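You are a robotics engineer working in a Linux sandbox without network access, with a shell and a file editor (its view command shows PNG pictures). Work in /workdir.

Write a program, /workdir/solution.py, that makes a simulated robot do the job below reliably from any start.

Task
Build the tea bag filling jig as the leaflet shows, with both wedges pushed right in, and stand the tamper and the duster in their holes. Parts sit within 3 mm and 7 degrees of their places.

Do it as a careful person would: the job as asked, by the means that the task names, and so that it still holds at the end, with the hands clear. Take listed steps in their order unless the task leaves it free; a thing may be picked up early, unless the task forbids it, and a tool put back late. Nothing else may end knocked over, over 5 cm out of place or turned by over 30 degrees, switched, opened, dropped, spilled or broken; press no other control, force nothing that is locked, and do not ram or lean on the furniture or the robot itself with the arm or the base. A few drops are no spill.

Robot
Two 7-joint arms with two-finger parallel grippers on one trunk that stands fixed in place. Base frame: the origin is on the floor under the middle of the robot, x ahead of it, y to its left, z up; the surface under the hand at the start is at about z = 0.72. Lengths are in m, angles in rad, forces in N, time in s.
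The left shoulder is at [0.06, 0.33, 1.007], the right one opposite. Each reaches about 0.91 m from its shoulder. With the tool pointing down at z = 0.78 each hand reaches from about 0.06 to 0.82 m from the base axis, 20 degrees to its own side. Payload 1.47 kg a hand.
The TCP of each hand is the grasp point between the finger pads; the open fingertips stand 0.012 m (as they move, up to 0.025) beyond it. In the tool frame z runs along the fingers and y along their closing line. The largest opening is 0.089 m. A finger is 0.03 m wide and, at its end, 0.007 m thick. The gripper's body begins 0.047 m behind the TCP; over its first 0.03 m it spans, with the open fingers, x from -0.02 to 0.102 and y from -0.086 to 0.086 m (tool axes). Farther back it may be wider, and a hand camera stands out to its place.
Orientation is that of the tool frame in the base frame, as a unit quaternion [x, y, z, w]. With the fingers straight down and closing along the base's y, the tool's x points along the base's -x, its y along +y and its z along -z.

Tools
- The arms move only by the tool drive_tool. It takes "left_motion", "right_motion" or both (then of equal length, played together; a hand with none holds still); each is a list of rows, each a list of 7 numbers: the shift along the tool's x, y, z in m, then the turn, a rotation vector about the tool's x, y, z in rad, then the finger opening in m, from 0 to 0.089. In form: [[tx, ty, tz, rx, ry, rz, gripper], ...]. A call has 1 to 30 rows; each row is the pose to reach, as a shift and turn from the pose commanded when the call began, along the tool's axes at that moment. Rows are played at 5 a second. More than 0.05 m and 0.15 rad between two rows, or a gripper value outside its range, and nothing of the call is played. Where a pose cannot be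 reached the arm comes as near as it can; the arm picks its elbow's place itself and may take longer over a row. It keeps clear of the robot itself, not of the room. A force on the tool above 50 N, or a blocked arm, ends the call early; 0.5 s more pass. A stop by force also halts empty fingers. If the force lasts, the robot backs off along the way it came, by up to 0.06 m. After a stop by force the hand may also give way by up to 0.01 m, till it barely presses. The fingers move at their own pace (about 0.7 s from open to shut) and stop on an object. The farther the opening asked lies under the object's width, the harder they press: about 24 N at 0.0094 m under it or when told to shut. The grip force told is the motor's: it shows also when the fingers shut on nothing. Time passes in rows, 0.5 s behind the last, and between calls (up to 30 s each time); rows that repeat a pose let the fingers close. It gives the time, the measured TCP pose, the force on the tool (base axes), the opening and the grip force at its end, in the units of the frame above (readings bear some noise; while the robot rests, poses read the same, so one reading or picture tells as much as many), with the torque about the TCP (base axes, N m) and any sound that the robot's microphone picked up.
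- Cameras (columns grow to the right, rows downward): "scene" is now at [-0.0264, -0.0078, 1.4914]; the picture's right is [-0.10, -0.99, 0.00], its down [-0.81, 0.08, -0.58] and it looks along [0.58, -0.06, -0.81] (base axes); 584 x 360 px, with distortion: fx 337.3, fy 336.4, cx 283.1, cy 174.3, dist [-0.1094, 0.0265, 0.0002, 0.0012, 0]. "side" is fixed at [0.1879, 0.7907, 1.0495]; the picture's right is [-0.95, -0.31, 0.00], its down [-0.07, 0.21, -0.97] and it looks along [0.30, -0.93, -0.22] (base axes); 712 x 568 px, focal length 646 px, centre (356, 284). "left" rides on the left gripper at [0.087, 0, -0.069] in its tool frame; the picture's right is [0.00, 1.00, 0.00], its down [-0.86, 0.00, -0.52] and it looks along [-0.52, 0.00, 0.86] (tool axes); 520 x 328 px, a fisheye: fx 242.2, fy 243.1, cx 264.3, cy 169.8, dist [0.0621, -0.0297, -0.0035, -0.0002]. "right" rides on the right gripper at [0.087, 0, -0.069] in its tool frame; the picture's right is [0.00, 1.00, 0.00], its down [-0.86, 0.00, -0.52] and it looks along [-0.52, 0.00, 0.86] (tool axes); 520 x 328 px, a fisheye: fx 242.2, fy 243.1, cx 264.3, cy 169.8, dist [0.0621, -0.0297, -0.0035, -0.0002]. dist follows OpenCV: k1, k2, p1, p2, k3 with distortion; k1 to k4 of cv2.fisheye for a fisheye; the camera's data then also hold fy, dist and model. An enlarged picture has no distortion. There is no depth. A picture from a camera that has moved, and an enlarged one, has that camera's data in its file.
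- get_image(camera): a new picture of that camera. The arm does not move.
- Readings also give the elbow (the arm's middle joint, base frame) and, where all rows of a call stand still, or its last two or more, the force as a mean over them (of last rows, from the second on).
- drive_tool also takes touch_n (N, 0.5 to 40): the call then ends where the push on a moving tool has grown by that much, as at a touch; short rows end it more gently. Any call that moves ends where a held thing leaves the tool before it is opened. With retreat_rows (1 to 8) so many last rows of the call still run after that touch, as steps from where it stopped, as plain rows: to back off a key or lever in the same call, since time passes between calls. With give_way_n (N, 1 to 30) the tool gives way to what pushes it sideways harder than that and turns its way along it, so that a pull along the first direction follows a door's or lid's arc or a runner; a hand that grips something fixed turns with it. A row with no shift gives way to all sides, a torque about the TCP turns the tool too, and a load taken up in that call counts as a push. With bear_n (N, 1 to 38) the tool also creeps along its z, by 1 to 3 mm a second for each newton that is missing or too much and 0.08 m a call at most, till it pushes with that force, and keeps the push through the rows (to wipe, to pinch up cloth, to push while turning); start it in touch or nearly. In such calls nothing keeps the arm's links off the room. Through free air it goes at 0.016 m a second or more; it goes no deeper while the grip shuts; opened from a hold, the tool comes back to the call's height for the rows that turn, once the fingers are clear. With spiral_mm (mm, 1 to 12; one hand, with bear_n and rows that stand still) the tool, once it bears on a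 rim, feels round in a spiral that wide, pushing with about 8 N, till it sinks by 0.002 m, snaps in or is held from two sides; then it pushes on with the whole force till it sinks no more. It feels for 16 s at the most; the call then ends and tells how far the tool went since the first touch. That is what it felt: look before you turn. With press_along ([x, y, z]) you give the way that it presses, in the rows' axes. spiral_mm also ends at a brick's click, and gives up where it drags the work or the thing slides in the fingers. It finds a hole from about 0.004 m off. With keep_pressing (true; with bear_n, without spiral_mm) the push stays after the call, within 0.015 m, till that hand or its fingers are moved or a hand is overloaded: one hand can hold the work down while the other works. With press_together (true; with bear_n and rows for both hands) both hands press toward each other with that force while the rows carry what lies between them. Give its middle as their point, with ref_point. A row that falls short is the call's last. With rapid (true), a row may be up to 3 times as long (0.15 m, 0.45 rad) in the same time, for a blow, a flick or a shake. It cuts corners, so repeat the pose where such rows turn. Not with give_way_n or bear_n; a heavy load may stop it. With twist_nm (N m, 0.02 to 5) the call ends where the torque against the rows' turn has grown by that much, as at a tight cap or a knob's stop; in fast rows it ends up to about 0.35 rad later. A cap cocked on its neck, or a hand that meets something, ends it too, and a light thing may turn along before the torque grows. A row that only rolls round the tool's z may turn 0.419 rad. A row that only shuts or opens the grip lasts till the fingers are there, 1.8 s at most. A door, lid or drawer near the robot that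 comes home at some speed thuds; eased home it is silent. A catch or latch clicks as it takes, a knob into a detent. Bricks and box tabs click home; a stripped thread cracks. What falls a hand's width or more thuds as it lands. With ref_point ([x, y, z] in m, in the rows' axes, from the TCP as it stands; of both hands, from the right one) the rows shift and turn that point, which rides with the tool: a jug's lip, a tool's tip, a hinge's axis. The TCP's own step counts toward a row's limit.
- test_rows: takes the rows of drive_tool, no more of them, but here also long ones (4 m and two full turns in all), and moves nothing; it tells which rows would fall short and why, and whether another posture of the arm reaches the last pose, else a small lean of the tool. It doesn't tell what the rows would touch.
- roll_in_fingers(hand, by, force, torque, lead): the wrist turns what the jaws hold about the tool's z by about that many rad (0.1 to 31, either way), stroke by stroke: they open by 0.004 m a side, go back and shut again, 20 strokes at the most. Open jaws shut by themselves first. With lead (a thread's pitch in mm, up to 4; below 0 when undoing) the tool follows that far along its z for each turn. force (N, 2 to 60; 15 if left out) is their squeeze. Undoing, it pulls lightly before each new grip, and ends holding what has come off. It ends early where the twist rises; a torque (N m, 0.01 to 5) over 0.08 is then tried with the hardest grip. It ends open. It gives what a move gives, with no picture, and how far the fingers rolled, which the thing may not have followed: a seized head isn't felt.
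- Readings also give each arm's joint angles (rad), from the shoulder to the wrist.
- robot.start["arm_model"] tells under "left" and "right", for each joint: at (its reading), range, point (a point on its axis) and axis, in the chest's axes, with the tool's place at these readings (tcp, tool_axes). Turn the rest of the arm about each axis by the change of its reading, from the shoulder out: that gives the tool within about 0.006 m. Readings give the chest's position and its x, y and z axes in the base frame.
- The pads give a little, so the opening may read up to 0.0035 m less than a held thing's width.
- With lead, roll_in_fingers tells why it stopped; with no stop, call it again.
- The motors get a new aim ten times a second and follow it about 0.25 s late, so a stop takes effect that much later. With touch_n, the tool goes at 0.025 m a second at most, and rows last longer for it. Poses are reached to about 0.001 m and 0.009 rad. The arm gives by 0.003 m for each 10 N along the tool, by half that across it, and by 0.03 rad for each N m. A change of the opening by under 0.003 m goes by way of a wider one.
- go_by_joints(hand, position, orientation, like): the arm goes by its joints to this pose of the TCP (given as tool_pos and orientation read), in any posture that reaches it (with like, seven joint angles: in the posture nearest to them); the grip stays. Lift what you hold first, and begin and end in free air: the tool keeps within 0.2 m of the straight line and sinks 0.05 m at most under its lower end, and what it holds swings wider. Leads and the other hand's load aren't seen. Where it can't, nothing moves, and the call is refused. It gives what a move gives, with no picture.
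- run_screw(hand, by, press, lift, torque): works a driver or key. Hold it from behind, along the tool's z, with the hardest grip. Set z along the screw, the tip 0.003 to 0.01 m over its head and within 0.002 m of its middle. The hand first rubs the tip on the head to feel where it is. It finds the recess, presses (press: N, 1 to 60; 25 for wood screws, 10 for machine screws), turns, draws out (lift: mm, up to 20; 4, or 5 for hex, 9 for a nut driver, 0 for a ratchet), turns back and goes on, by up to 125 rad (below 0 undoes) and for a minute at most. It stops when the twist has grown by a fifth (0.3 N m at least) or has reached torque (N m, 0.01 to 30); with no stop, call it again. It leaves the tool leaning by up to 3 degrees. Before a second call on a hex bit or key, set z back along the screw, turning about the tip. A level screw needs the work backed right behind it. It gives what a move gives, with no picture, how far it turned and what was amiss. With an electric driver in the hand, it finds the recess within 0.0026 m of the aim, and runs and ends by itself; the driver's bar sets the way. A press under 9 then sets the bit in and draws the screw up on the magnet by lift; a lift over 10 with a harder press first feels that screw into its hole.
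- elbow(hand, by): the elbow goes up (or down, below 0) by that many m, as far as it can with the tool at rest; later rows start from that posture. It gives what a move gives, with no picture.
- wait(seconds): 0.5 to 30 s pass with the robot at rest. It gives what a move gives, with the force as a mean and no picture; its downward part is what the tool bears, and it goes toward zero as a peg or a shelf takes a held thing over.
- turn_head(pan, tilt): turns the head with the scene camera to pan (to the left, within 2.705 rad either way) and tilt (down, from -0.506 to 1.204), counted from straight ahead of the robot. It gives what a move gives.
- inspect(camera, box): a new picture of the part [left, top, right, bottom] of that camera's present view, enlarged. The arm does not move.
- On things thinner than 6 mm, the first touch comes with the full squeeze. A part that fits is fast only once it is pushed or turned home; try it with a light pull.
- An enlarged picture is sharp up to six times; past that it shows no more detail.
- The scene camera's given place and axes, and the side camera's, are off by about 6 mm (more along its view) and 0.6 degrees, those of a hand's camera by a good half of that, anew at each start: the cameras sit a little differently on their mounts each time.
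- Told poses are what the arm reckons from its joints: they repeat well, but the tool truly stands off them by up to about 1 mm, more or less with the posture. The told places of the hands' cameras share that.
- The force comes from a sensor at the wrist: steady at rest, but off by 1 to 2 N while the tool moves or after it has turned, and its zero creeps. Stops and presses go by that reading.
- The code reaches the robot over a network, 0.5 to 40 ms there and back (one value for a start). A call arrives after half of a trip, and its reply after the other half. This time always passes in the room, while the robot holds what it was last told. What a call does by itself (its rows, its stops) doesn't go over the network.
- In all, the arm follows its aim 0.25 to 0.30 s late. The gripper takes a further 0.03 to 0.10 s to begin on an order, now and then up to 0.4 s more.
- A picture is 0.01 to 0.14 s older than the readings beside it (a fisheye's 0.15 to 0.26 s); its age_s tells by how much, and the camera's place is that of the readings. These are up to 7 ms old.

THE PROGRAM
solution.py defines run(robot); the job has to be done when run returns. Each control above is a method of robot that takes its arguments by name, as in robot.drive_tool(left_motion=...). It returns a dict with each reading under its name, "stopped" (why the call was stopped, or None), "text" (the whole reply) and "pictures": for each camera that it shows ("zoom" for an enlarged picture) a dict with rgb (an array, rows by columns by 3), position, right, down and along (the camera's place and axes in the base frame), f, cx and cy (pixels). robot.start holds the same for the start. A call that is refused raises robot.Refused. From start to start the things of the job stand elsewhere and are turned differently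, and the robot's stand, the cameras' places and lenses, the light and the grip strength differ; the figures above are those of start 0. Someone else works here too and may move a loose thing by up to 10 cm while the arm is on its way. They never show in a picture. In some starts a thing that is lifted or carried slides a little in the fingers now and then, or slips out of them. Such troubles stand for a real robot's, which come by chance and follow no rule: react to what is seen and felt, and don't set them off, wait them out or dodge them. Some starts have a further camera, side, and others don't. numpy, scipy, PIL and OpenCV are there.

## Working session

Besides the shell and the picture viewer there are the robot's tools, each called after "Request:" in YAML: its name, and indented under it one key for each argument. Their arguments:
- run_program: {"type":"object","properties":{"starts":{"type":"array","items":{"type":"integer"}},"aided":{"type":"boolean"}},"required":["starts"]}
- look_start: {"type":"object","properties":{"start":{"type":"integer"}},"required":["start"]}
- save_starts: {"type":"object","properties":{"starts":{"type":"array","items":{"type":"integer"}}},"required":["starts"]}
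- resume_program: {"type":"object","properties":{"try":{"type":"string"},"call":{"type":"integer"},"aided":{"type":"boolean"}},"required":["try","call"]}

Start 0 reads:
clock: 0.0
left_tool_pos: [0.3864, 0.0658, 1.0547]
left_orientation: [0.001, 1.0, 0.0, 0.001]
left_wrist_force: [0.0, 0.0, 0.0]
left_ft_torque: [0.0, 0.0, 0.0]
left_finger_gap: 0.0888
left_finger_force: 0.0
left_joint angles: [0.698, -0.202, -0.016, 2.005, -0.003, 1.339, -2.459]
left_elbow: [0.0548, 0.335, 1.305]
right_tool_pos: [0.3779, -0.2671, 1.0674]
right_orientation: [-0.001, 1.0, 0.0, 0.0]
right_wrist_force: [0.0, 0.0, 0.0]
right_ft_torque: [0.0, 0.0, 0.0]
right_finger_gap: 0.0888
right_finger_force: 0.1
right_joint angles: [0.922, -0.637, -0.522, 2.231, -0.302, 1.485, -2.628]
right_elbow: [-0.002, -0.4549, 1.27]
chest position: [-0.0002, 0.0, 1.007]
chest axes: [[1.0, 0.0, 0.0], [0.0, 1.0, 0.0], [0.0, 0.0, 1.0]]
head pan, tilt: [-0.103, 0.951]
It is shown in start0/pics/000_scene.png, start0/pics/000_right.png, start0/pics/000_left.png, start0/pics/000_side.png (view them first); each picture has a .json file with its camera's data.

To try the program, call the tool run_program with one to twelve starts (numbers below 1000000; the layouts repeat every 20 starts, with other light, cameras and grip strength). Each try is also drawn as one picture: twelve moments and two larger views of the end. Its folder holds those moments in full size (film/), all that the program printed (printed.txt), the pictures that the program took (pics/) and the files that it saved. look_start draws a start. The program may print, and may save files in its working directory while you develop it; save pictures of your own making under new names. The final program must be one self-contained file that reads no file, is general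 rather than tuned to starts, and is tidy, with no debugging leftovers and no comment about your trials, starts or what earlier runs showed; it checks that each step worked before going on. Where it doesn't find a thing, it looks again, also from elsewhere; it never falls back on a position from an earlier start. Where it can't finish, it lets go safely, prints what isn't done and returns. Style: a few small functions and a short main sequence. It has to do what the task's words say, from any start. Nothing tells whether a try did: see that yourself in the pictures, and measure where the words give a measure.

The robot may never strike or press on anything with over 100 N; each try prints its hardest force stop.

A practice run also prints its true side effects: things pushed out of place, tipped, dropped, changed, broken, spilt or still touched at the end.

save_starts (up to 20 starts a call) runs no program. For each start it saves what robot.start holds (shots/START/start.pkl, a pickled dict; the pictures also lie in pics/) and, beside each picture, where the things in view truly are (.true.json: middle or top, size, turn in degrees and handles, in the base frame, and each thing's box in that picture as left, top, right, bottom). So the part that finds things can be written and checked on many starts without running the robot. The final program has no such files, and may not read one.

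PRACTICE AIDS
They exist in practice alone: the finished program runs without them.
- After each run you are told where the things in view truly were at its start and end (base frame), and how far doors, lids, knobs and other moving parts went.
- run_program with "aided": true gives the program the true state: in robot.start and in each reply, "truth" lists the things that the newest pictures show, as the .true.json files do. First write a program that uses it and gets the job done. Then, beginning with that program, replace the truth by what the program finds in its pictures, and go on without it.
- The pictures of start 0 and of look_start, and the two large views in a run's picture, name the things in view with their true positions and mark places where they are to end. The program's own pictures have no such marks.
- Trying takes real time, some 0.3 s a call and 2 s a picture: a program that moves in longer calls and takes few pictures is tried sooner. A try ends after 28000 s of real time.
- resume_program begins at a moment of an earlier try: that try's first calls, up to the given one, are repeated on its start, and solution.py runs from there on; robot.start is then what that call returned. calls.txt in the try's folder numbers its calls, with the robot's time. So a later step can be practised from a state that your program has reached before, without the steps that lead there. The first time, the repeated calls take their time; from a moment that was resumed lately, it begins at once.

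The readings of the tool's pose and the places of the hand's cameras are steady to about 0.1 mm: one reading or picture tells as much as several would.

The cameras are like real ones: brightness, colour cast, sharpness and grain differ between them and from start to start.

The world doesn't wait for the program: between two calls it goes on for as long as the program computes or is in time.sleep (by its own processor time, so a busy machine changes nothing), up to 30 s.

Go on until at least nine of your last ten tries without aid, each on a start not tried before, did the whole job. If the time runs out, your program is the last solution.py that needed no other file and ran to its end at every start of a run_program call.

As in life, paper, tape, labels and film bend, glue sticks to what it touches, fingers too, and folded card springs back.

```bash
cd /workdir; ls -laR . | head -50; nproc; free -g; python -c "import cv2, scipy, numpy, sys; print(cv2.__version__, scipy.__version__, numpy.__version__, sys.version)"
```

```text
.:
total 16
drwxr-xr-x  4 agent agent 4096 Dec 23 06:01 .
drwxr-xr-x 22 root  root  4096 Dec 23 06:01 ..
drwxr-xr-x  2 agent agent 4096 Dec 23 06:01 pics
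drwxr-xr-x  3 agent agent 4096 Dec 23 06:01 start0

./pics:
total 8
drwxr-xr-x 2 agent agent 4096 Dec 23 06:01 .
drwxr-xr-x 4 agent agent 4096 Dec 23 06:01 ..

./start0:
total 12
drwxr-xr-x 3 agent agent 4096 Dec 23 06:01 .
drwxr-xr-x 4 agent agent 4096 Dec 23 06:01 ..
drwxr-xr-x 2 agent agent 4096 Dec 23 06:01 pics

./start0/pics:
total 1448
drwxr-xr-x 2 agent agent   4096 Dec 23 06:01 .
drwxr-xr-x 3 agent agent   4096 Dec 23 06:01 ..
-rw-r--r-- 1 agent agent    272 Jan  1  1970 000_left.json
-rw-r--r-- 1 agent agent 263166 Jan  1  1970 000_left.png
-rw-r--r-- 1 agent agent    275 Jan  1  1970 000_right.json
-rw-r--r-- 1 agent agent 250861 Jan  1  1970 000_right.png
-rw-r--r-- 1 agent agent    279 Jan  1  1970 000_scene.json
-rw-r--r-- 1 agent agent 324171 Jan  1  1970 000_scene.png
-rw-r--r-- 1 agent agent    196 Jan  1  1970 000_side.json
-rw-r--r-- 1 agent agent 607115 Jan  1  1970 000_side.png
2
               total        used        free      shared  buff/cache   available
Mem:               3           0           3           0           0           3
Swap:              0           0           0
4.12.0 1.16.1 2.3.5 3.13.15 (main, Aug  5 2026, 12:25:43) [GCC 15.3.0]
```

View /workdir/start0/pics/000_scene.png

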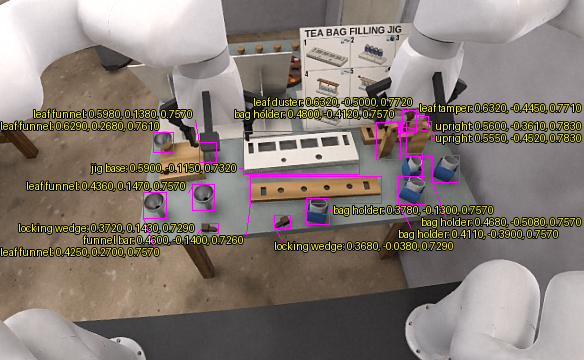

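View /workdir/start0/pics/000_right.png

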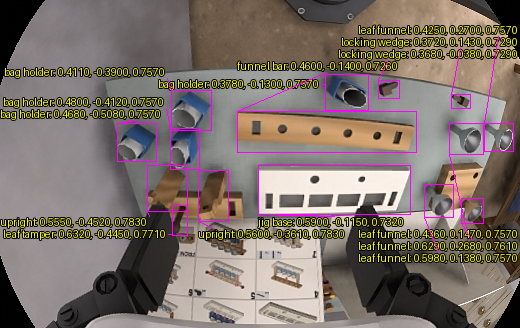

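View /workdir/start0/pics/000_left.png

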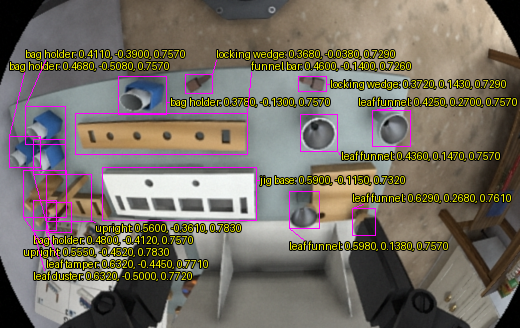

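View /workdir/start0/pics/000_side.png

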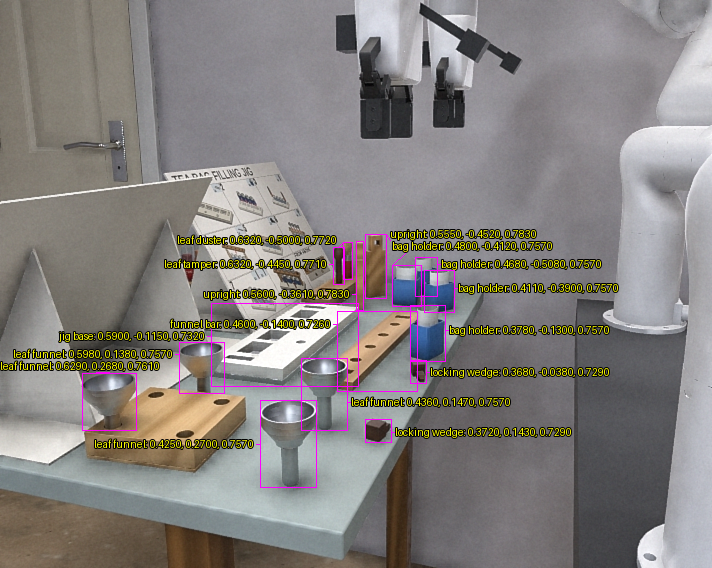

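Request:
save_starts:
  starts: [0,1,2,3,4,5,6,7,8,9,10,11,12,13,14,15,16,17,18,19]

```text
shots/0: start.pkl, pics/000_scene.true.json, pics/000_right.true.json, pics/000_left.true.json, pics/000_side.true.json
shots/1: start.pkl, pics/000_scene.true.json, pics/000_right.true.json, pics/000_left.true.json, pics/000_side.true.json
shots/2: start.pkl, pics/000_scene.true.json, pics/000_right.true.json, pics/000_left.true.json, pics/000_side.true.json
shots/3: start.pkl, pics/000_scene.true.json, pics/000_right.true.json, pics/000_left.true.json, pics/000_side.true.json
shots/4: start.pkl, pics/000_scene.true.json, pics/000_right.true.json, pics/000_left.true.json, pics/000_side.true.json
shots/5: start.pkl, pics/000_scene.true.json, pics/000_right.true.json, pics/000_left.true.json, pics/000_side.true.json
shots/6: start.pkl, pics/000_scene.true.json, pics/000_right.true.json, pics/000_left.true.json, pics/000_side.true.json
shots/7: start.pkl, pics/000_scene.true.json, pics/000_right.true.json, pics/000_left.true.json, pics/000_side.true.json
shots/8: start.pkl, pics/000_scene.true.json, pics/000_right.true.json, pics/000_left.true.json, pics/000_side.true.json
shots/9: start.pkl, pics/000_scene.true.json, pics/000_right.true.json, pics/000_left.true.json, pics/000_side.true.json
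shots/10: start.pkl, pics/000_scene.true.json, pics/000_right.true.json, pics/000_left.true.json, pics/000_side.true.json
shots/11: start.pkl, pics/000_scene.true.json, pics/000_right.true.json, pics/000_left.true.json, pics/000_side.true.json
shots/12: start.pkl, pics/000_scene.true.json, pics/000_right.true.json, pics/000_left.true.json, pics/000_side.true.json
shots/13: start.pkl, pics/000_scene.true.json, pics/000_right.true.json, pics/000_left.true.json, pics/000_side.true.json
shots/14: start.pkl, pics/000_scene.true.json, pics/000_right.true.json, pics/000_left.true.json, pics/000_side.true.json
shots/15: start.pkl, pics/000_scene.true.json, pics/000_right.true.json, pics/000_left.true.json, pics/000_side.true.json
shots/16: start.pkl, pics/000_scene.true.json, pics/000_right.true.json, pics/000_left.true.json, pics/000_side.true.json
shots/17: start.pkl, pics/000_scene.true.json, pics/000_right.true.json, pics/000_left.true.json, pics/000_side.true.json
shots/18: start.pkl, pics/000_scene.true.json, pics/000_right.true.json, pics/000_left.true.json, pics/000_side.true.json
shots/19: start.pkl, pics/000_scene.true.json, pics/000_right.true.json, pics/000_left.true.json, pics/000_side.true.json
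```

```bash
cd /workdir; cat start0/pics/*.json; ls -R shots | head -40
```

```text
{"position": [0.3011, 0.066, 1.1241], "right": [0.0022, 1.0, 0.0006], "down": [0.8557, -0.0022, 0.5175], "along": [0.5175, -0.0006, -0.8557], "f": 242.2, "cx": 264.3, "cy": 169.8, "fy": 243.1, "dist": [0.0621, -0.0297, -0.0035, -0.0002], "model": "fisheye", "age_s": 0.17}{"position": [0.2908, -0.2682, 1.1375], "right": [-0.0003, 1.0, 0.0011], "down": [0.8562, -0.0003, 0.5167], "along": [0.5167, 0.0011, -0.8562], "f": 242.2, "cx": 264.3, "cy": 169.8, "fy": 243.1, "dist": [0.0621, -0.0297, -0.0035, -0.0002], "model": "fisheye", "age_s": 0.199}{"position": [-0.0264, -0.0078, 1.4914], "right": [-0.1024, -0.9947, 0.0], "down": [-0.8099, 0.0834, -0.5806], "along": [0.5776, -0.0595, -0.8142], "f": 337.3, "cx": 283.1, "cy": 174.3, "fy": 336.4, "dist": [-0.1094, 0.0265, 0.0002, 0.0012, 0], "model": "radial", "age_s": 0.019}{"position": [0.1879, 0.7907, 1.0495], "right": [-0.95, -0.3122, 0.0], "down": [-0.0697, 0.212, -0.9748], "along": [0.3044, -0.9261, -0.2231], "f": 646.5, "cx": 356.0, "cy": 284.0, "age_s": 0.023}shots:
0
1
10
11
12
13
14
15
16
17
18
19
2
3
4
5
6
7
8
9

shots/0:
pics
start.pkl

shots/0/pics:
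000_left.json
000_left.png
000_left.true.json
000_right.json
000_right.png
000_right.true.json
000_scene.json
000_scene.png
000_scene.true.json
000_side.json
000_side.png
000_side.true.json
```

```bash
cd /workdir; cat shots/0/pics/000_scene.true.json; echo; python -c "
import pickle
d=pickle.load(open('shots/0/start.pkl','rb'))
for k,v in d.items():
    if k=='pictures':
        for c,p in v.items(): print(c,{a:(b.shape if hasattr(b,'shape') else b) for a,b in p.items()})
    else: print(k,':',v)
"
```

```text
{"time_s": 0.0, "things": [{"name": "jig base", "centre": [0.59, -0.115, 0.732], "size": [0.324, 0.11, 0.024], "yaw": -90.0, "tilt": 0, "foot_top_z": [0.72, 0.744], "box": [243, 131, 359, 174]}, {"name": "bag holder", "centre": [0.378, -0.13, 0.757], "size": [0.05, 0.034, 0.074], "yaw": 71.0, "tilt": 0, "foot_top_z": [0.72, 0.794], "box": [306, 198, 329, 224]}, {"name": "bag holder", "centre": [0.468, -0.508, 0.757], "size": [0.05, 0.034, 0.074], "yaw": 53.0, "tilt": 0, "foot_top_z": [0.72, 0.794], "box": [432, 155, 459, 182]}, {"name": "bag holder", "centre": [0.48, -0.412, 0.757], "size": [0.05, 0.034, 0.074], "yaw": 1.0, "tilt": 0, "foot_top_z": [0.72, 0.794], "box": [401, 153, 422, 181]}, {"name": "bag holder", "centre": [0.411, -0.39, 0.757], "size": [0.05, 0.034, 0.074], "yaw": -128.0, "tilt": 0, "foot_top_z": [0.72, 0.794], "box": [398, 176, 425, 204]}, {"name": "upright", "centre": [0.555, -0.452, 0.783], "size": [0.014, 0.04, 0.127], "yaw": -43.0, "tilt": 0, "foot_top_z": [0.72, 0.847], "box": [406, 121, 431, 156]}, {"name": "upright", "centre": [0.56, -0.361, 0.783], "size": [0.014, 0.04, 0.127], "yaw": -163.0, "tilt": 0, "foot_top_z": [0.72, 0.847], "box": [376, 122, 400, 159]}, {"name": "funnel bar", "centre": [0.46, -0.14, 0.726], "size": [0.35, 0.054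, 0.012], "yaw": -93.0, "tilt": 0, "foot_top_z": [0.72, 0.732], "box": [250, 176, 381, 203]}, {"name": "locking wedge", "centre": [0.368, -0.038, 0.729], "size": [0.039, 0.018, 0.018], "yaw": -65.0, "tilt": 0, "foot_top_z": [0.72, 0.738], "box": [274, 215, 290, 228]}, {"name": "locking wedge", "centre": [0.372, 0.143, 0.729], "size": [0.039, 0.018, 0.018], "yaw": 78.0, "tilt": 0, "foot_top_z": [0.72, 0.738], "box": [201, 223, 218, 233]}, {"name": "leaf funnel", "centre": [0.436, 0.147, 0.757], "size": [0.052, 0.052, 0.075], "yaw": -40.0, "tilt": 0, "foot_top_z": [0.72, 0.795], "box": [192, 184, 214, 210]}, {"name": "leaf funnel", "centre": [0.629, 0.268, 0.761], "size": [0.052, 0.052, 0.075], "yaw": -86.0, "tilt": 0, "foot_top_z": [0.724, 0.799], "box": [153, 132, 173, 152]}, {"name": "leaf funnel", "centre": [0.598, 0.138, 0.757], "size": [0.052, 0.052, 0.075], "yaw": 79.0, "tilt": 0, "foot_top_z": [0.72, 0.795], "box": [199, 142, 216, 162]}, {"name": "leaf funnel", "centre": [0.425, 0.27, 0.757], "size": [0.052, 0.052, 0.075], "yaw": -105.0, "tilt": 0, "foot_top_z": [0.72, 0.795], "box": [143, 192, 166, 218]}, {"name": "leaf tamper", "centre": [0.632, -0.445, 0.771], "size": [0.022, 0.022, 0.095], "yaw": -90.0, "tilt": 0, "foot_top_z": [0.724, 0.819], "box": [402, 110, 416, 132]}, {"name": "leaf duster", "centre": [0.632, -0.5, 0.772], "size": [0.021, 0.021, 0.097], "yaw": -90.0, "tilt": 0, "foot_top_z": [0.724, 0.821], "box": [419, 116, 428, 127]}]}
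stopped : None
text : clock: 0.0
left_tool_pos: [0.3864, 0.0658, 1.0547]
left_orientation: [0.001, 1.0, 0.0, 0.001]
left_wrist_force: [0.0, 0.0, 0.0]
left_ft_torque: [0.0, 0.0, 0.0]
left_finger_gap: 0.0888
left_finger_force: 0.0
left_joint angles: [0.698, -0.202, -0.016, 2.005, -0.003, 1.339, -2.459]
left_elbow: [0.0548, 0.335, 1.305]
right_tool_pos: [0.3779, -0.2671, 1.0674]
right_orientation: [-0.001, 1.0, 0.0, 0.0]
right_wrist_force: [0.0, 0.0, 0.0]
right_ft_torque: [0.0, 0.0, 0.0]
right_finger_gap: 0.0888
right_finger_force: 0.1
right_joint angles: [0.922, -0.637, -0.522, 2.231, -0.302, 1.485, -2.628]
right_elbow: [-0.002, -0.4549, 1.27]
chest position: [-0.0002, 0.0, 1.007]
chest axes: [[1.0, 0.0, 0.0], [0.0, 1.0, 0.0], [0.0, 0.0, 1.0]]
head pan, tilt: [-0.103, 0.951]
clock : 0.0
left_tool_pos : [0.3864, 0.0658, 1.0547]
left_orientation : [0.001, 1.0, 0.0, 0.001]
left_wrist_force : [0.0, 0.0, 0.0]
left_ft_torque : [0.0, 0.0, 0.0]
left_finger_gap : 0.0888
left_finger_force : 0.0
left_joint angles : [0.698, -0.202, -0.016, 2.005, -0.003, 1.339, -2.459]
left_elbow : [0.0548, 0.335, 1.305]
right_tool_pos : [0.3779, -0.2671, 1.0674]
right_orientation : [-0.001, 1.0, 0.0, 0.0]
right_wrist_force : [0.0, 0.0, 0.0]
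right_ft_torque : [0.0, 0.0, 0.0]
right_finger_gap : 0.0888
right_finger_force : 0.1
right_joint angles : [0.922, -0.637, -0.522, 2.231, -0.302, 1.485, -2.628]
right_elbow : [-0.002, -0.4549, 1.27]
chest position : [-0.0002, 0.0, 1.007]
chest axes : [[1.0, 0.0, 0.0], [0.0, 1.0, 0.0], [0.0, 0.0, 1.0]]
head pan, tilt : [-0.103, 0.951]
scene {'position': (3,), 'right': (3,), 'down': (3,), 'along': (3,), 'f': 337.3, 'cx': 283.1, 'cy': 174.3, 'fy': 336.4, 'dist': (5,), 'model': 'radial', 'age_s': 0.019, 'rgb': (360, 584, 3)}
right {'position': (3,), 'right': (3,), 'down': (3,), 'along': (3,), 'f': 242.2, 'cx': 264.3, 'cy': 169.8, 'fy': 243.1, 'dist': (4,), 'model': 'fisheye', 'age_s': 0.199, 'rgb': (328, 520, 3)}
left {'position': (3,), 'right': (3,), 'down': (3,), 'along': (3,), 'f': 242.2, 'cx': 264.3, 'cy': 169.8, 'fy': 243.1, 'dist': (4,), 'model': 'fisheye', 'age_s': 0.17, 'rgb': (328, 520, 3)}
side {'position': (3,), 'right': (3,), 'down': (3,), 'along': (3,), 'f': 646.5, 'cx': 356.0, 'cy': 284.0, 'age_s': 0.023, 'rgb': (568, 712, 3)}
arm_model : {'left': {'at': [0.69831, -0.20246, -0.01623, 2.00486, -0.00367, 1.33814, -2.45952], 'range': [[-3.05433, 3.05433], [-2.02458, 2.05949], [-3.05433, 3.05433], [-0.05236, 3.15905], [-3.05433, 3.05433], [-1.65806, 3.10669], [-3.05433, 3.05433]], 'point': [[0.06, 0.33, 0.0], [0.06, 0.33, 0.0], [0.0149, 0.3679, 0.287], [0.0548, 0.3355, 0.2976], [0.3273, 0.114, 0.2944], [0.3273, 0.114, 0.2944], [0.3863, 0.066, 0.1975]], 'axis': [[0.0, 0.0, -1.0], [0.643, 0.7659, 0.0], [0.154, -0.1293, -0.9796], [0.6307, 0.776, -0.0033], [-0.7549, 0.6144, 0.2296], [0.6313, 0.7755, 0.0002], [-0.0009, 0.0004, 1.0]], 'slides': [False, False, False, False, False, False, False], 'tcp': [0.3865, 0.0659, 0.0477], 'tool_axes': [[-1.0, 0.0012, -0.0009], [0.0012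, 1.0, -0.0004], [0.0009, -0.0004, -1.0]]}, 'right': {'at': [0.92153, -0.6367, -0.52273, 2.23018, -0.30229, 1.48528, -2.62864], 'range': [[-3.05433, 3.05433], [-2.02458, 2.05949], [-3.05433, 3.05433], [-0.05236, 3.15905], [-3.05433, 3.05433], [-1.65806, 3.10669], [-3.05433, 3.05433]], 'point': [[0.06, -0.33, 0.0], [0.06, -0.33, 0.0], [-0.0453, -0.4687, 0.2356], [-0.0023, -0.4555, 0.2626], [0.3116, -0.3046, 0.3071], [0.3116, -0.3046, 0.3071], [0.3778, -0.2672, 0.2101]], 'axis': [[0.0, 0.0, 1.0], [-0.7965, 0.6047, 0.0], [-0.3595, -0.4735, 0.8041], [-0.4475, 0.8436, 0.2968], [0.8674, 0.4901, -0.0855], [-0.4919, 0.8706, 0.0001], [-0.0001, 0.0001, -1.0]], 'slides': [False, False, False, False, False, False, False], 'tcp': [0.3778, -0.2672, 0.0603], 'tool_axes': [[-1.0, -0.0014, 0.0001], [-0.0014, 1.0, 0.0001], [-0.0001, 0.0001, -1.0]]}}
```

```bash
cd /workdir; mkdir -p v; python -c "
import cv2,numpy as np
ims=[cv2.imread(f'shots/{i}/pics/000_scene.png') for i in range(20)]
print([i.shape for i in ims])
for k in range(0,20,6):
    s=ims[k:k+6]
    while len(s)<6: s.append(np.zeros_like(s[0]))
    s=[cv2.resize(a,(876,540),interpolation=cv2.INTER_CUBIC) for a in s]
    cv2.imwrite(f'v/scene{k}.png',np.vstack([np.hstack(s[0:2]),np.hstack(s[2:4]),np.hstack(s[4:6])]))
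"
```

```text
[(360, 584, 3), (360, 584, 3), (360, 584, 3), (360, 584, 3), (360, 584, 3), (360, 584, 3), (360, 584, 3), (360, 584, 3), (360, 584, 3), (360, 584, 3), (360, 584, 3), (360, 584, 3), (360, 584, 3), (360, 584, 3), (360, 584, 3), (360, 584, 3), (360, 584, 3), (360, 584, 3), (360, 584, 3), (360, 584, 3)]
```

View /workdir/v/scene0.png

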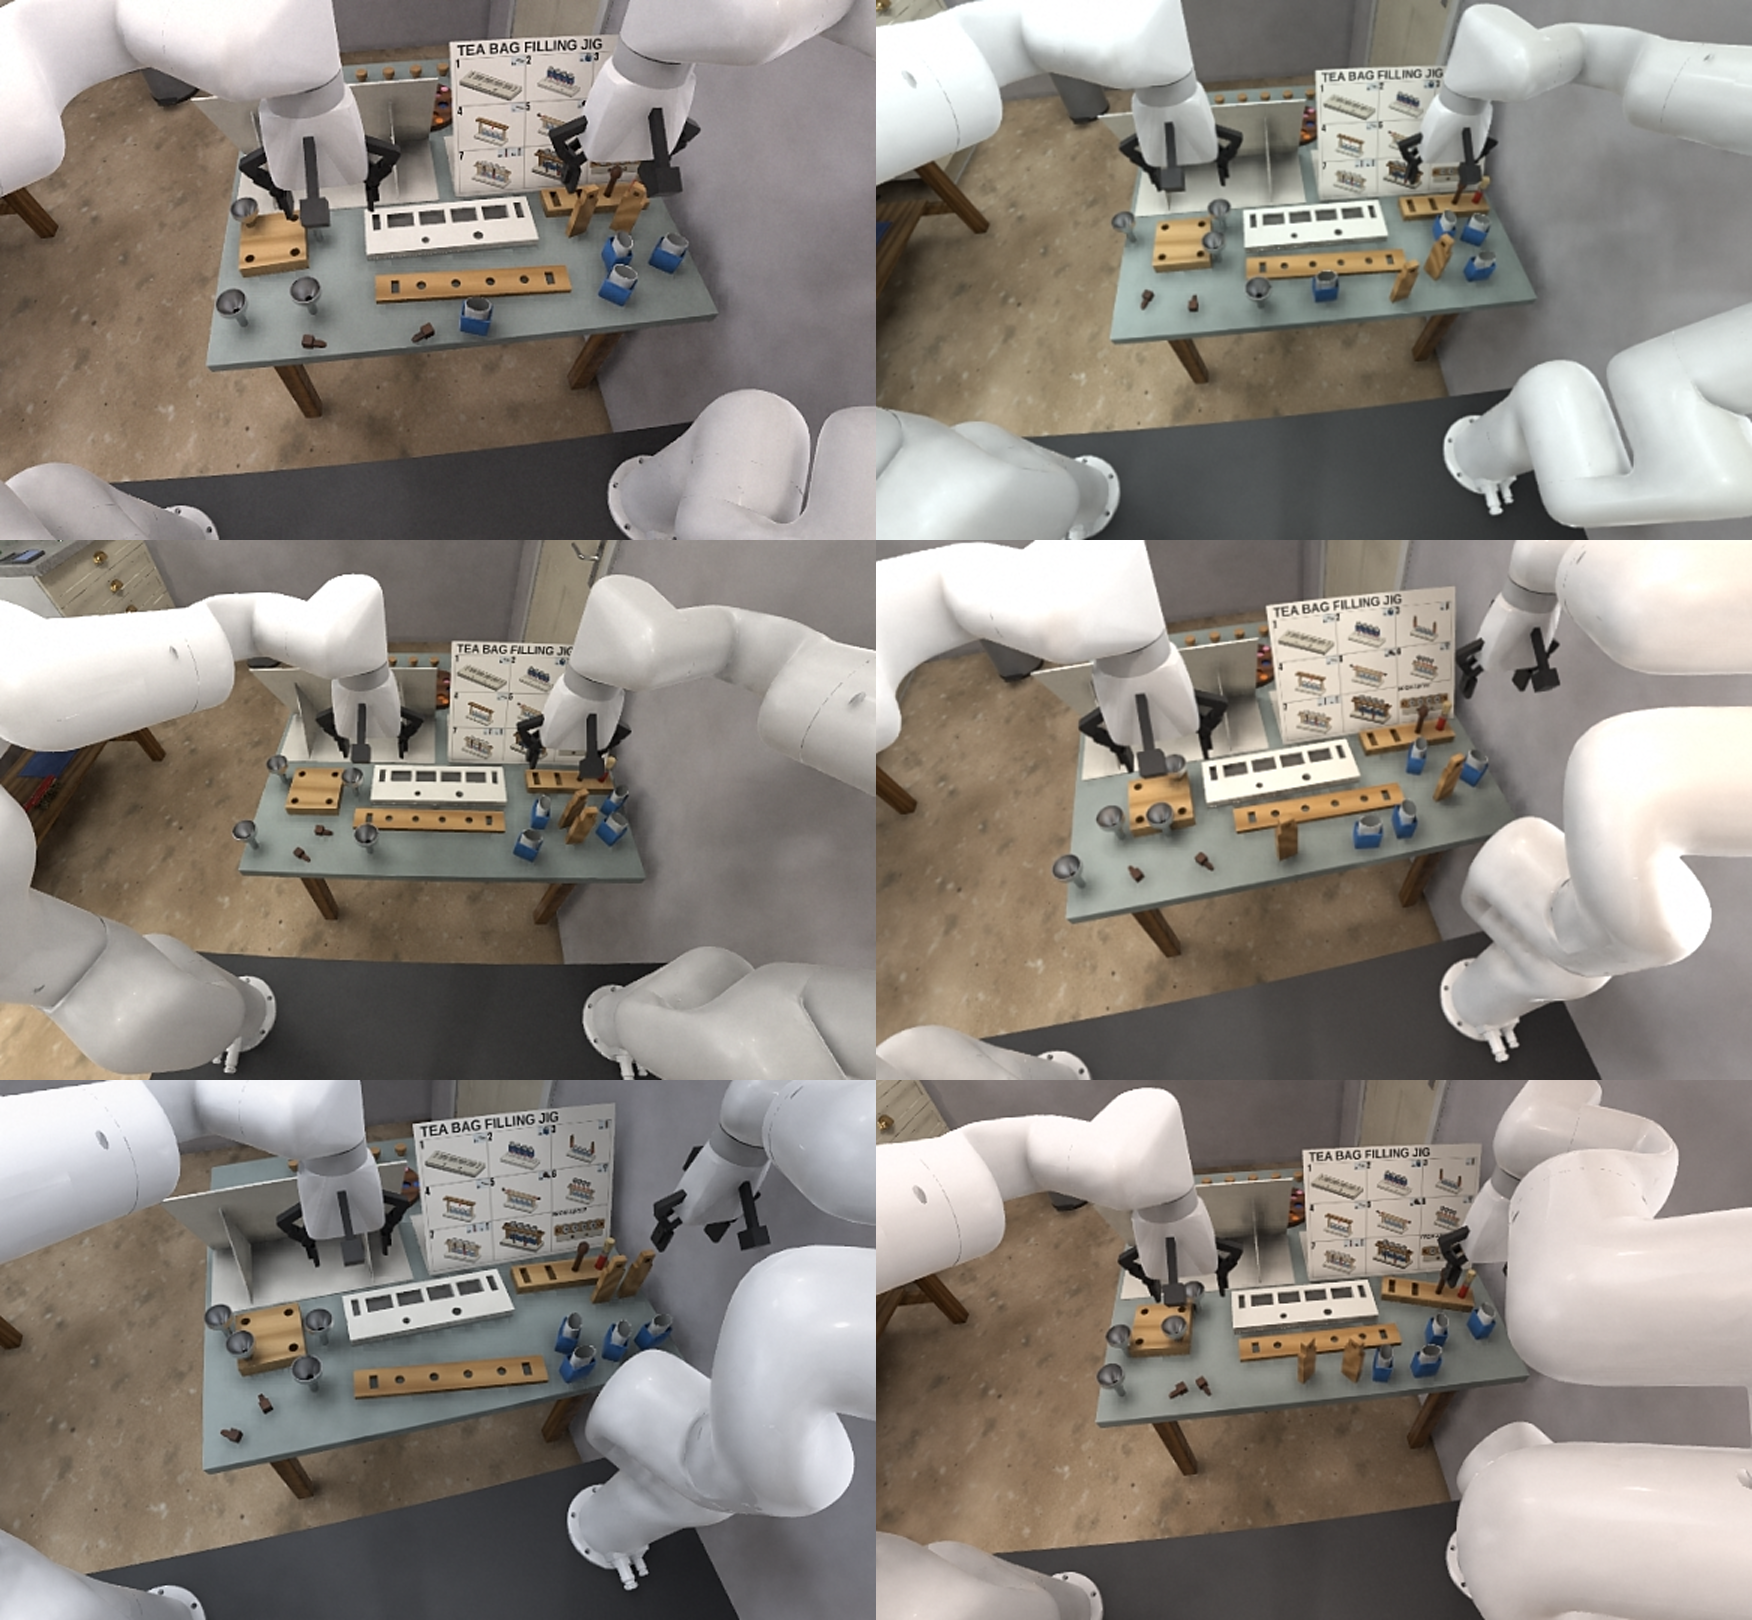

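View /workdir/v/scene6.png

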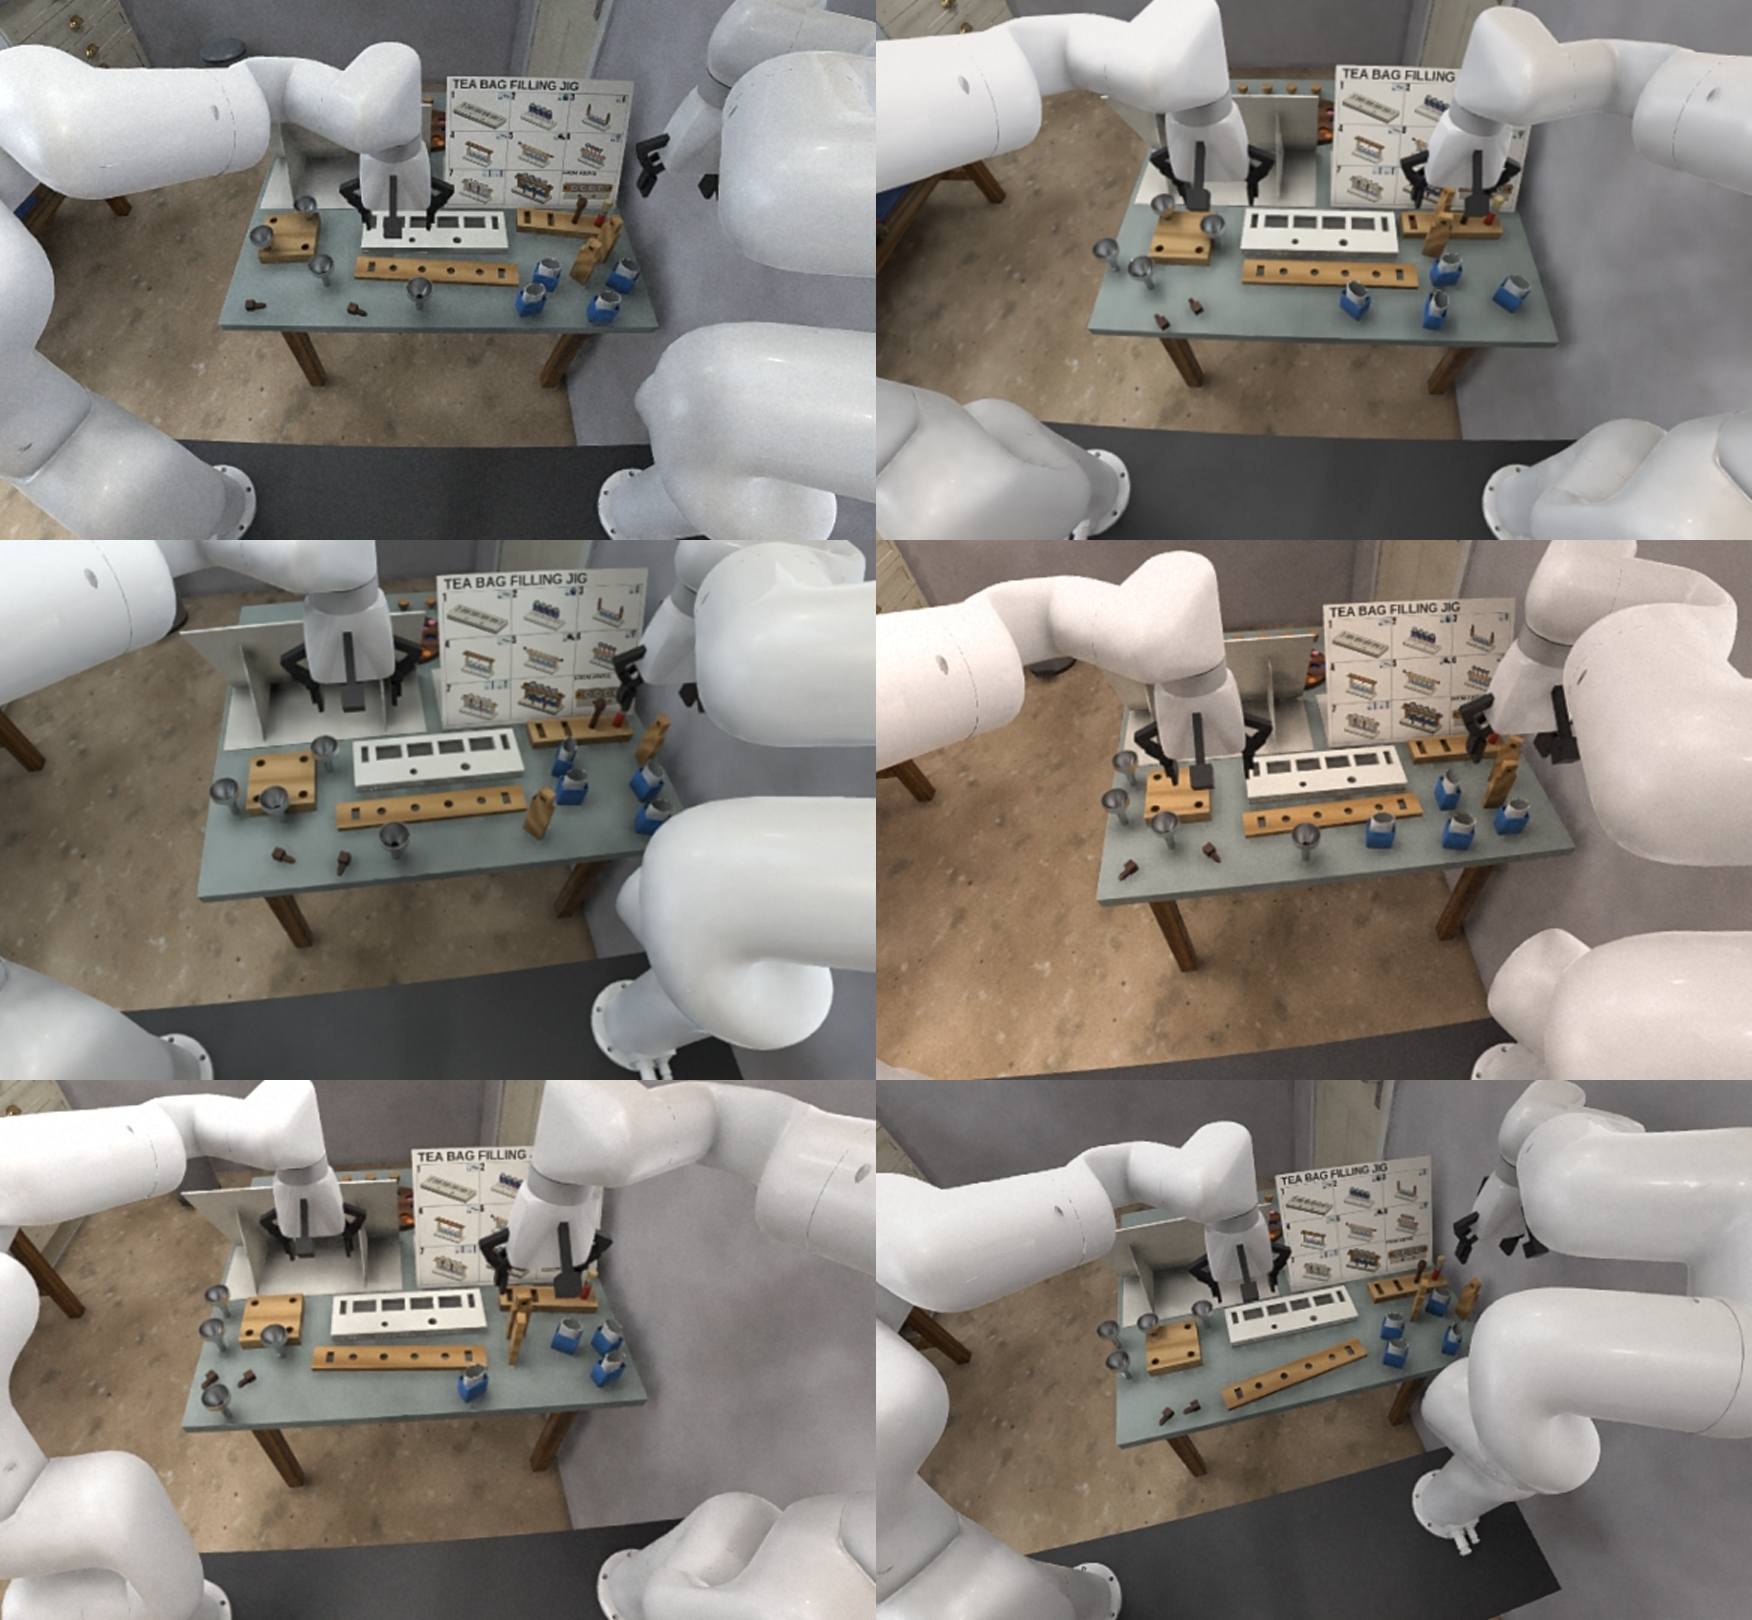

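```bash
cd /workdir; cat > solution.py <<'EOF'
import numpy as np, cv2, pickle
def run(robot):
    def z(name,cam,box):
        r=robot.inspect(camera=cam,box=box)
        p=r['pictures']['zoom']
        print(name,box,{k:(v.shape if k=='rgb' else v) for k,v in p.items()})
        print(r['text'])
        cv2.imwrite(name+'.png',p['rgb'][:,:,::-1])
    z('leaf','scene',[270,12,420,132])
    z('leaf_a','scene',[275,30,345,80])
    z('leaf_b','scene',[345,25,415,75])
    z('leaf_c','scene',[278,70,348,128])
    z('leaf_d','scene',[340,65,412,122])
EOF
python - <<'EOF'
import json,glob
import numpy as np
for i in range(20):
    T={}
    for f in glob.glob(f'/workdir/shots/{i}/pics/*.true.json'):
        for t in json.load(open(f))['things']:
            T[(t['name'],tuple(t['centre']))]=t
    b=[t for k,t in T.items() if k[0]=='jig base'][0]
    bar=[t for k,t in T.items() if k[0]=='funnel bar'][0]
    tm=[t for k,t in T.items() if k[0]=='leaf tamper']
    du=[t for k,t in T.items() if k[0]=='leaf duster']
    print(i,len(T),len(glob.glob(f'/workdir/shots/{i}/pics/*.true.json')),'base',b['centre'],b['yaw'],b['size'],'bar',bar['centre'],bar['yaw'],[t['centre'] for t in tm+du])
EOF
```

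```text
0 16 4 base [0.59, -0.115, 0.732] -90.0 [0.324, 0.11, 0.024] bar [0.46, -0.14, 0.726] -93.0 [[0.632, -0.445, 0.771], [0.632, -0.5, 0.772]]
1 16 4 base [0.59, -0.115, 0.732] -90.0 [0.324, 0.11, 0.024] bar [0.481, -0.129, 0.726] -92.0 [[0.619, -0.463, 0.771], [0.619, -0.518, 0.772]]
2 16 4 base [0.59, -0.015, 0.732] -90.0 [0.324, 0.11, 0.024] bar [0.49, 0.007, 0.726] 90.0 [[0.609, -0.369, 0.771], [0.609, -0.424, 0.772]]
3 16 4 base [0.59, -0.115, 0.732] -90.0 [0.324, 0.11, 0.024] bar [0.486, -0.178, 0.726] -91.0 [[0.632, -0.445, 0.771], [0.632, -0.5, 0.772]]
4 16 4 base [0.54, -0.165, 0.732] -90.0 [0.324, 0.11, 0.024] bar [0.376, -0.169, 0.726] -98.0 [[0.557, -0.489, 0.771], [0.554, -0.544, 0.772]]
5 16 4 base [0.64, -0.115, 0.732] -90.0 [0.324, 0.11, 0.024] bar [0.537, -0.138, 0.726] -90.0 [[0.636, -0.435, 0.771], [0.62, -0.488, 0.772]]
6 16 4 base [0.64, -0.015, 0.732] -90.0 [0.324, 0.11, 0.024] bar [0.533, -0.019, 0.726] -93.0 [[0.664, -0.341, 0.771], [0.657, -0.396, 0.772]]
7 16 4 base [0.59, -0.015, 0.732] -90.0 [0.324, 0.11, 0.024] bar [0.488, -0.037, 0.726] -90.0 [[0.621, -0.326, 0.771], [0.623, -0.381, 0.772]]
8 16 4 base [0.59, -0.115, 0.732] -90.0 [0.324, 0.11, 0.024] bar [0.482, -0.091, 0.726] -89.0 [[0.632, -0.445, 0.771], [0.632, -0.5, 0.772]]
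9 16 4 base [0.69, -0.165, 0.732] -90.0 [0.324, 0.11, 0.024] bar [0.585, -0.165, 0.726] -88.0 [[0.732, -0.495, 0.771], [0.732, -0.55, 0.772]]
10 16 4 base [0.64, -0.015, 0.732] -90.0 [0.324, 0.11, 0.024] bar [0.529, 0.008, 0.726] -93.0 [[0.66, -0.352, 0.771], [0.655, -0.407, 0.772]]
11 16 4 base [0.59, -0.165, 0.732] -90.0 [0.324, 0.11, 0.024] bar [0.425, -0.136, 0.726] 100.0 [[0.608, -0.523, 0.771], [0.608, -0.578, 0.772]]
12 16 4 base [0.59, -0.065, 0.732] -90.0 [0.324, 0.11, 0.024] bar [0.462, -0.084, 0.726] -91.0 [[0.632, -0.395, 0.771], [0.632, -0.45, 0.772]]
13 16 4 base [0.54, -0.115, 0.732] -90.0 [0.324, 0.11, 0.024] bar [0.422, -0.164, 0.726] -90.0 [[0.576, -0.46, 0.771], [0.579, -0.515, 0.772]]
14 16 4 base [0.64, -0.015, 0.732] -90.0 [0.324, 0.11, 0.024] bar [0.537, -0.019, 0.726] -89.0 [[0.656, -0.337, 0.771], [0.648, -0.391, 0.772]]
15 16 4 base [0.59, -0.015, 0.732] -90.0 [0.324, 0.11, 0.024] bar [0.472, 0.026, 0.726] -91.0 [[0.632, -0.345, 0.771], [0.632, -0.4, 0.772]]
16 16 4 base [0.64, -0.165, 0.732] -90.0 [0.324, 0.11, 0.024] bar [0.531, -0.151, 0.726] 89.0 [[0.664, -0.478, 0.771], [0.665, -0.533, 0.772]]
17 16 4 base [0.64, -0.115, 0.732] -90.0 [0.324, 0.11, 0.024] bar [0.543, -0.096, 0.726] 91.0 [[0.679, -0.444, 0.771], [0.68, -0.499, 0.772]]
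18 16 4 base [0.54, -0.065, 0.732] -90.0 [0.324, 0.11, 0.024] bar [0.423, -0.072, 0.726] -89.0 [[0.582, -0.395, 0.771], [0.582, -0.45, 0.772]]
19 16 4 base [0.64, -0.115, 0.732] -90.0 [0.324, 0.11, 0.024] bar [0.486, -0.111, 0.726] -86.0 [[0.682, -0.445, 0.771], [0.682, -0.5, 0.772]]
```

Request:
run_program:
  starts: [4]

```text
start 4: the program ran to its end; ended at 0 s after 5 calls; force stops 0; side effects: none; picture: runs/002_start4/film.png
truly, at the start (base frame, m): jig base middle [0.54, -0.165, 0.732], turned -90.0 degrees; bag holder middle [0.364, -0.487, 0.757], turned -31.0 degrees; bag holder middle [0.4, -0.404, 0.757], turned 148.0 degrees; bag holder middle [0.334, -0.394, 0.757], turned -82.0 degrees; bag holder middle [0.365, -0.568, 0.757], turned 101.0 degrees; upright middle [0.484, -0.52, 0.783], turned -2.0 degrees; upright middle [0.486, -0.582, 0.783], turned -179.0 degrees; funnel bar middle [0.376, -0.169, 0.726], turned -98.0 degrees; locking wedge middle [0.401, 0.167, 0.729], turned -160.0 degrees; locking wedge middle [0.352, 0.229, 0.729], turned -120.0 degrees; leaf funnel middle [0.487, 0.186, 0.761], turned -88.0 degrees; leaf funnel middle [0.561, 0.226, 0.757], turned -135.0 degrees; leaf funnel middle [0.411, 0.077, 0.757], turned 147.0 degrees; leaf funnel middle [0.507, 0.046, 0.757], turned -163.0 degrees; leaf tamper middle [0.557, -0.489, 0.771], turned -94.0 degrees; leaf duster middle [0.554, -0.544, 0.772], turned -94.0 degrees
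truly, at the end (base frame, m): jig base middle [0.54, -0.165, 0.732], turned -90.0 degrees; bag holder middle [0.364, -0.487, 0.757], turned -31.0 degrees; bag holder middle [0.4, -0.404, 0.757], turned 148.0 degrees; bag holder middle [0.334, -0.394, 0.757], turned -82.0 degrees; bag holder middle [0.365, -0.568, 0.757], turned 101.0 degrees; upright middle [0.484, -0.52, 0.783], turned -2.0 degrees; upright middle [0.486, -0.582, 0.783], turned -179.0 degrees; funnel bar middle [0.376, -0.169, 0.726], turned -98.0 degrees; locking wedge middle [0.401, 0.167, 0.729], turned -160.0 degrees; locking wedge middle [0.352, 0.229, 0.729], turned -120.0 degrees; leaf funnel middle [0.487, 0.186, 0.761], turned -88.0 degrees; leaf funnel middle [0.561, 0.226, 0.757], turned -135.0 degrees; leaf funnel middle [0.411, 0.077, 0.757], turned 147.0 degrees; leaf funnel middle [0.507, 0.046, 0.757], turned -163.0 degrees; leaf tamper middle [0.557, -0.489, 0.771], turned -94.0 degrees; leaf duster middle [0.554, -0.544, 0.772], turned -94.0 degrees
leaf [270, 12, 420, 132] {'position': array([-0.0299, -0.0178,  1.4894]), 'right': array([-0.2404, -0.9707,  0.    ]), 'down': array([-0.8054,  0.1995, -0.5581]), 'along': array([ 0.5417, -0.1342, -0.8298]), 'f': 890.5, 'cx': 110.0, 'cy': 478.6, 'age_s': 0.037, 'rgb': (359, 584, 3)}
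2.80 times; it has an f, cx and cy of its own
leaf_a [275, 30, 345, 80] {'position': array([-0.0299, -0.0179,  1.4894]), 'right': array([-0.2404, -0.9707,  0.    ]), 'down': array([-0.8054,  0.1995, -0.5581]), 'along': array([ 0.5418, -0.1342, -0.8298]), 'f': 2150.5, 'cx': 105.6, 'cy': 1006.0, 'age_s': 0.043, 'rgb': (359, 584, 3)}
6.77 times; it has an f, cx and cy of its own
leaf_b [345, 25, 415, 75] {'position': array([-0.0299, -0.0179,  1.4894]), 'right': array([-0.2404, -0.9707,  0.    ]), 'down': array([-0.8054,  0.1995, -0.5581]), 'along': array([ 0.5418, -0.1342, -0.8298]), 'f': 2070.4, 'cx': -360.6, 'cy': 1017.9, 'age_s': 0.027, 'rgb': (359, 584, 3)}
6.52 times; it has an f, cx and cy of its own
leaf_c [278, 70, 348, 128] {'position': array([-0.0299, -0.0179,  1.4894]), 'right': array([-0.2404, -0.9707,  0.    ]), 'down': array([-0.8054,  0.1995, -0.5581]), 'along': array([ 0.5417, -0.1342, -0.8298]), 'f': 1911.9, 'cx': 109.4, 'cy': 639.5, 'age_s': 0.043, 'rgb': (359, 584, 3)}
6.02 times; it has an f, cx and cy of its own
leaf_d [340, 65, 412, 122] {'position': array([-0.0299, -0.0178,  1.4894]), 'right': array([-0.2404, -0.9707,  0.    ]), 'down': array([-0.8054,  0.1995, -0.5581]), 'along': array([ 0.5417, -0.1342, -0.8298]), 'f': 1897.1, 'cx': -275.6, 'cy': 674.6, 'age_s': 0.026, 'rgb': (359, 584, 3)}
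5.97 times; it has an f, cx and cy of its own
```

```bash
cd /workdir; ls -R runs | head -40; cat runs/002_start4/calls.txt; python -c "
import cv2,numpy as np
d='runs/002_start4/'
import glob
f={n:glob.glob(d+'**/'+n+'.png',recursive=True)[0] for n in ['leaf_a','leaf_b','leaf_c','leaf_d']}
a=[cv2.resize(cv2.imread(f[n]),None,fx=1.5,fy=1.5,interpolation=cv2.INTER_CUBIC) for n in f]
cv2.imwrite('v/leaf.png',np.vstack([np.hstack(a[:2]),np.hstack(a[2:])]))"
```

```text
runs:
002_start4

runs/002_start4:
calls.txt
film
film.png
leaf.png
leaf_a.png
leaf_b.png
leaf_c.png
leaf_d.png
pics
printed.txt
solution.py

runs/002_start4/film:
00_0s.png
01_0s.png
02_0s.png
03_0s.png
04_0s.png
05_0s.png
06_0s.png
07_0s.png
08_0s.png
09_0s.png
10_0s.png
11_0s.png

runs/002_start4/pics:
000_left.json
000_left.png
000_right.json
000_right.png
000_scene.json
000_scene.png
000_side.json
000_side.png
001_zoom.json
1 0.1 s inspect
2 0.1 s inspect
3 0.2 s inspect
4 0.2 s inspect
5 0.3 s inspect
```

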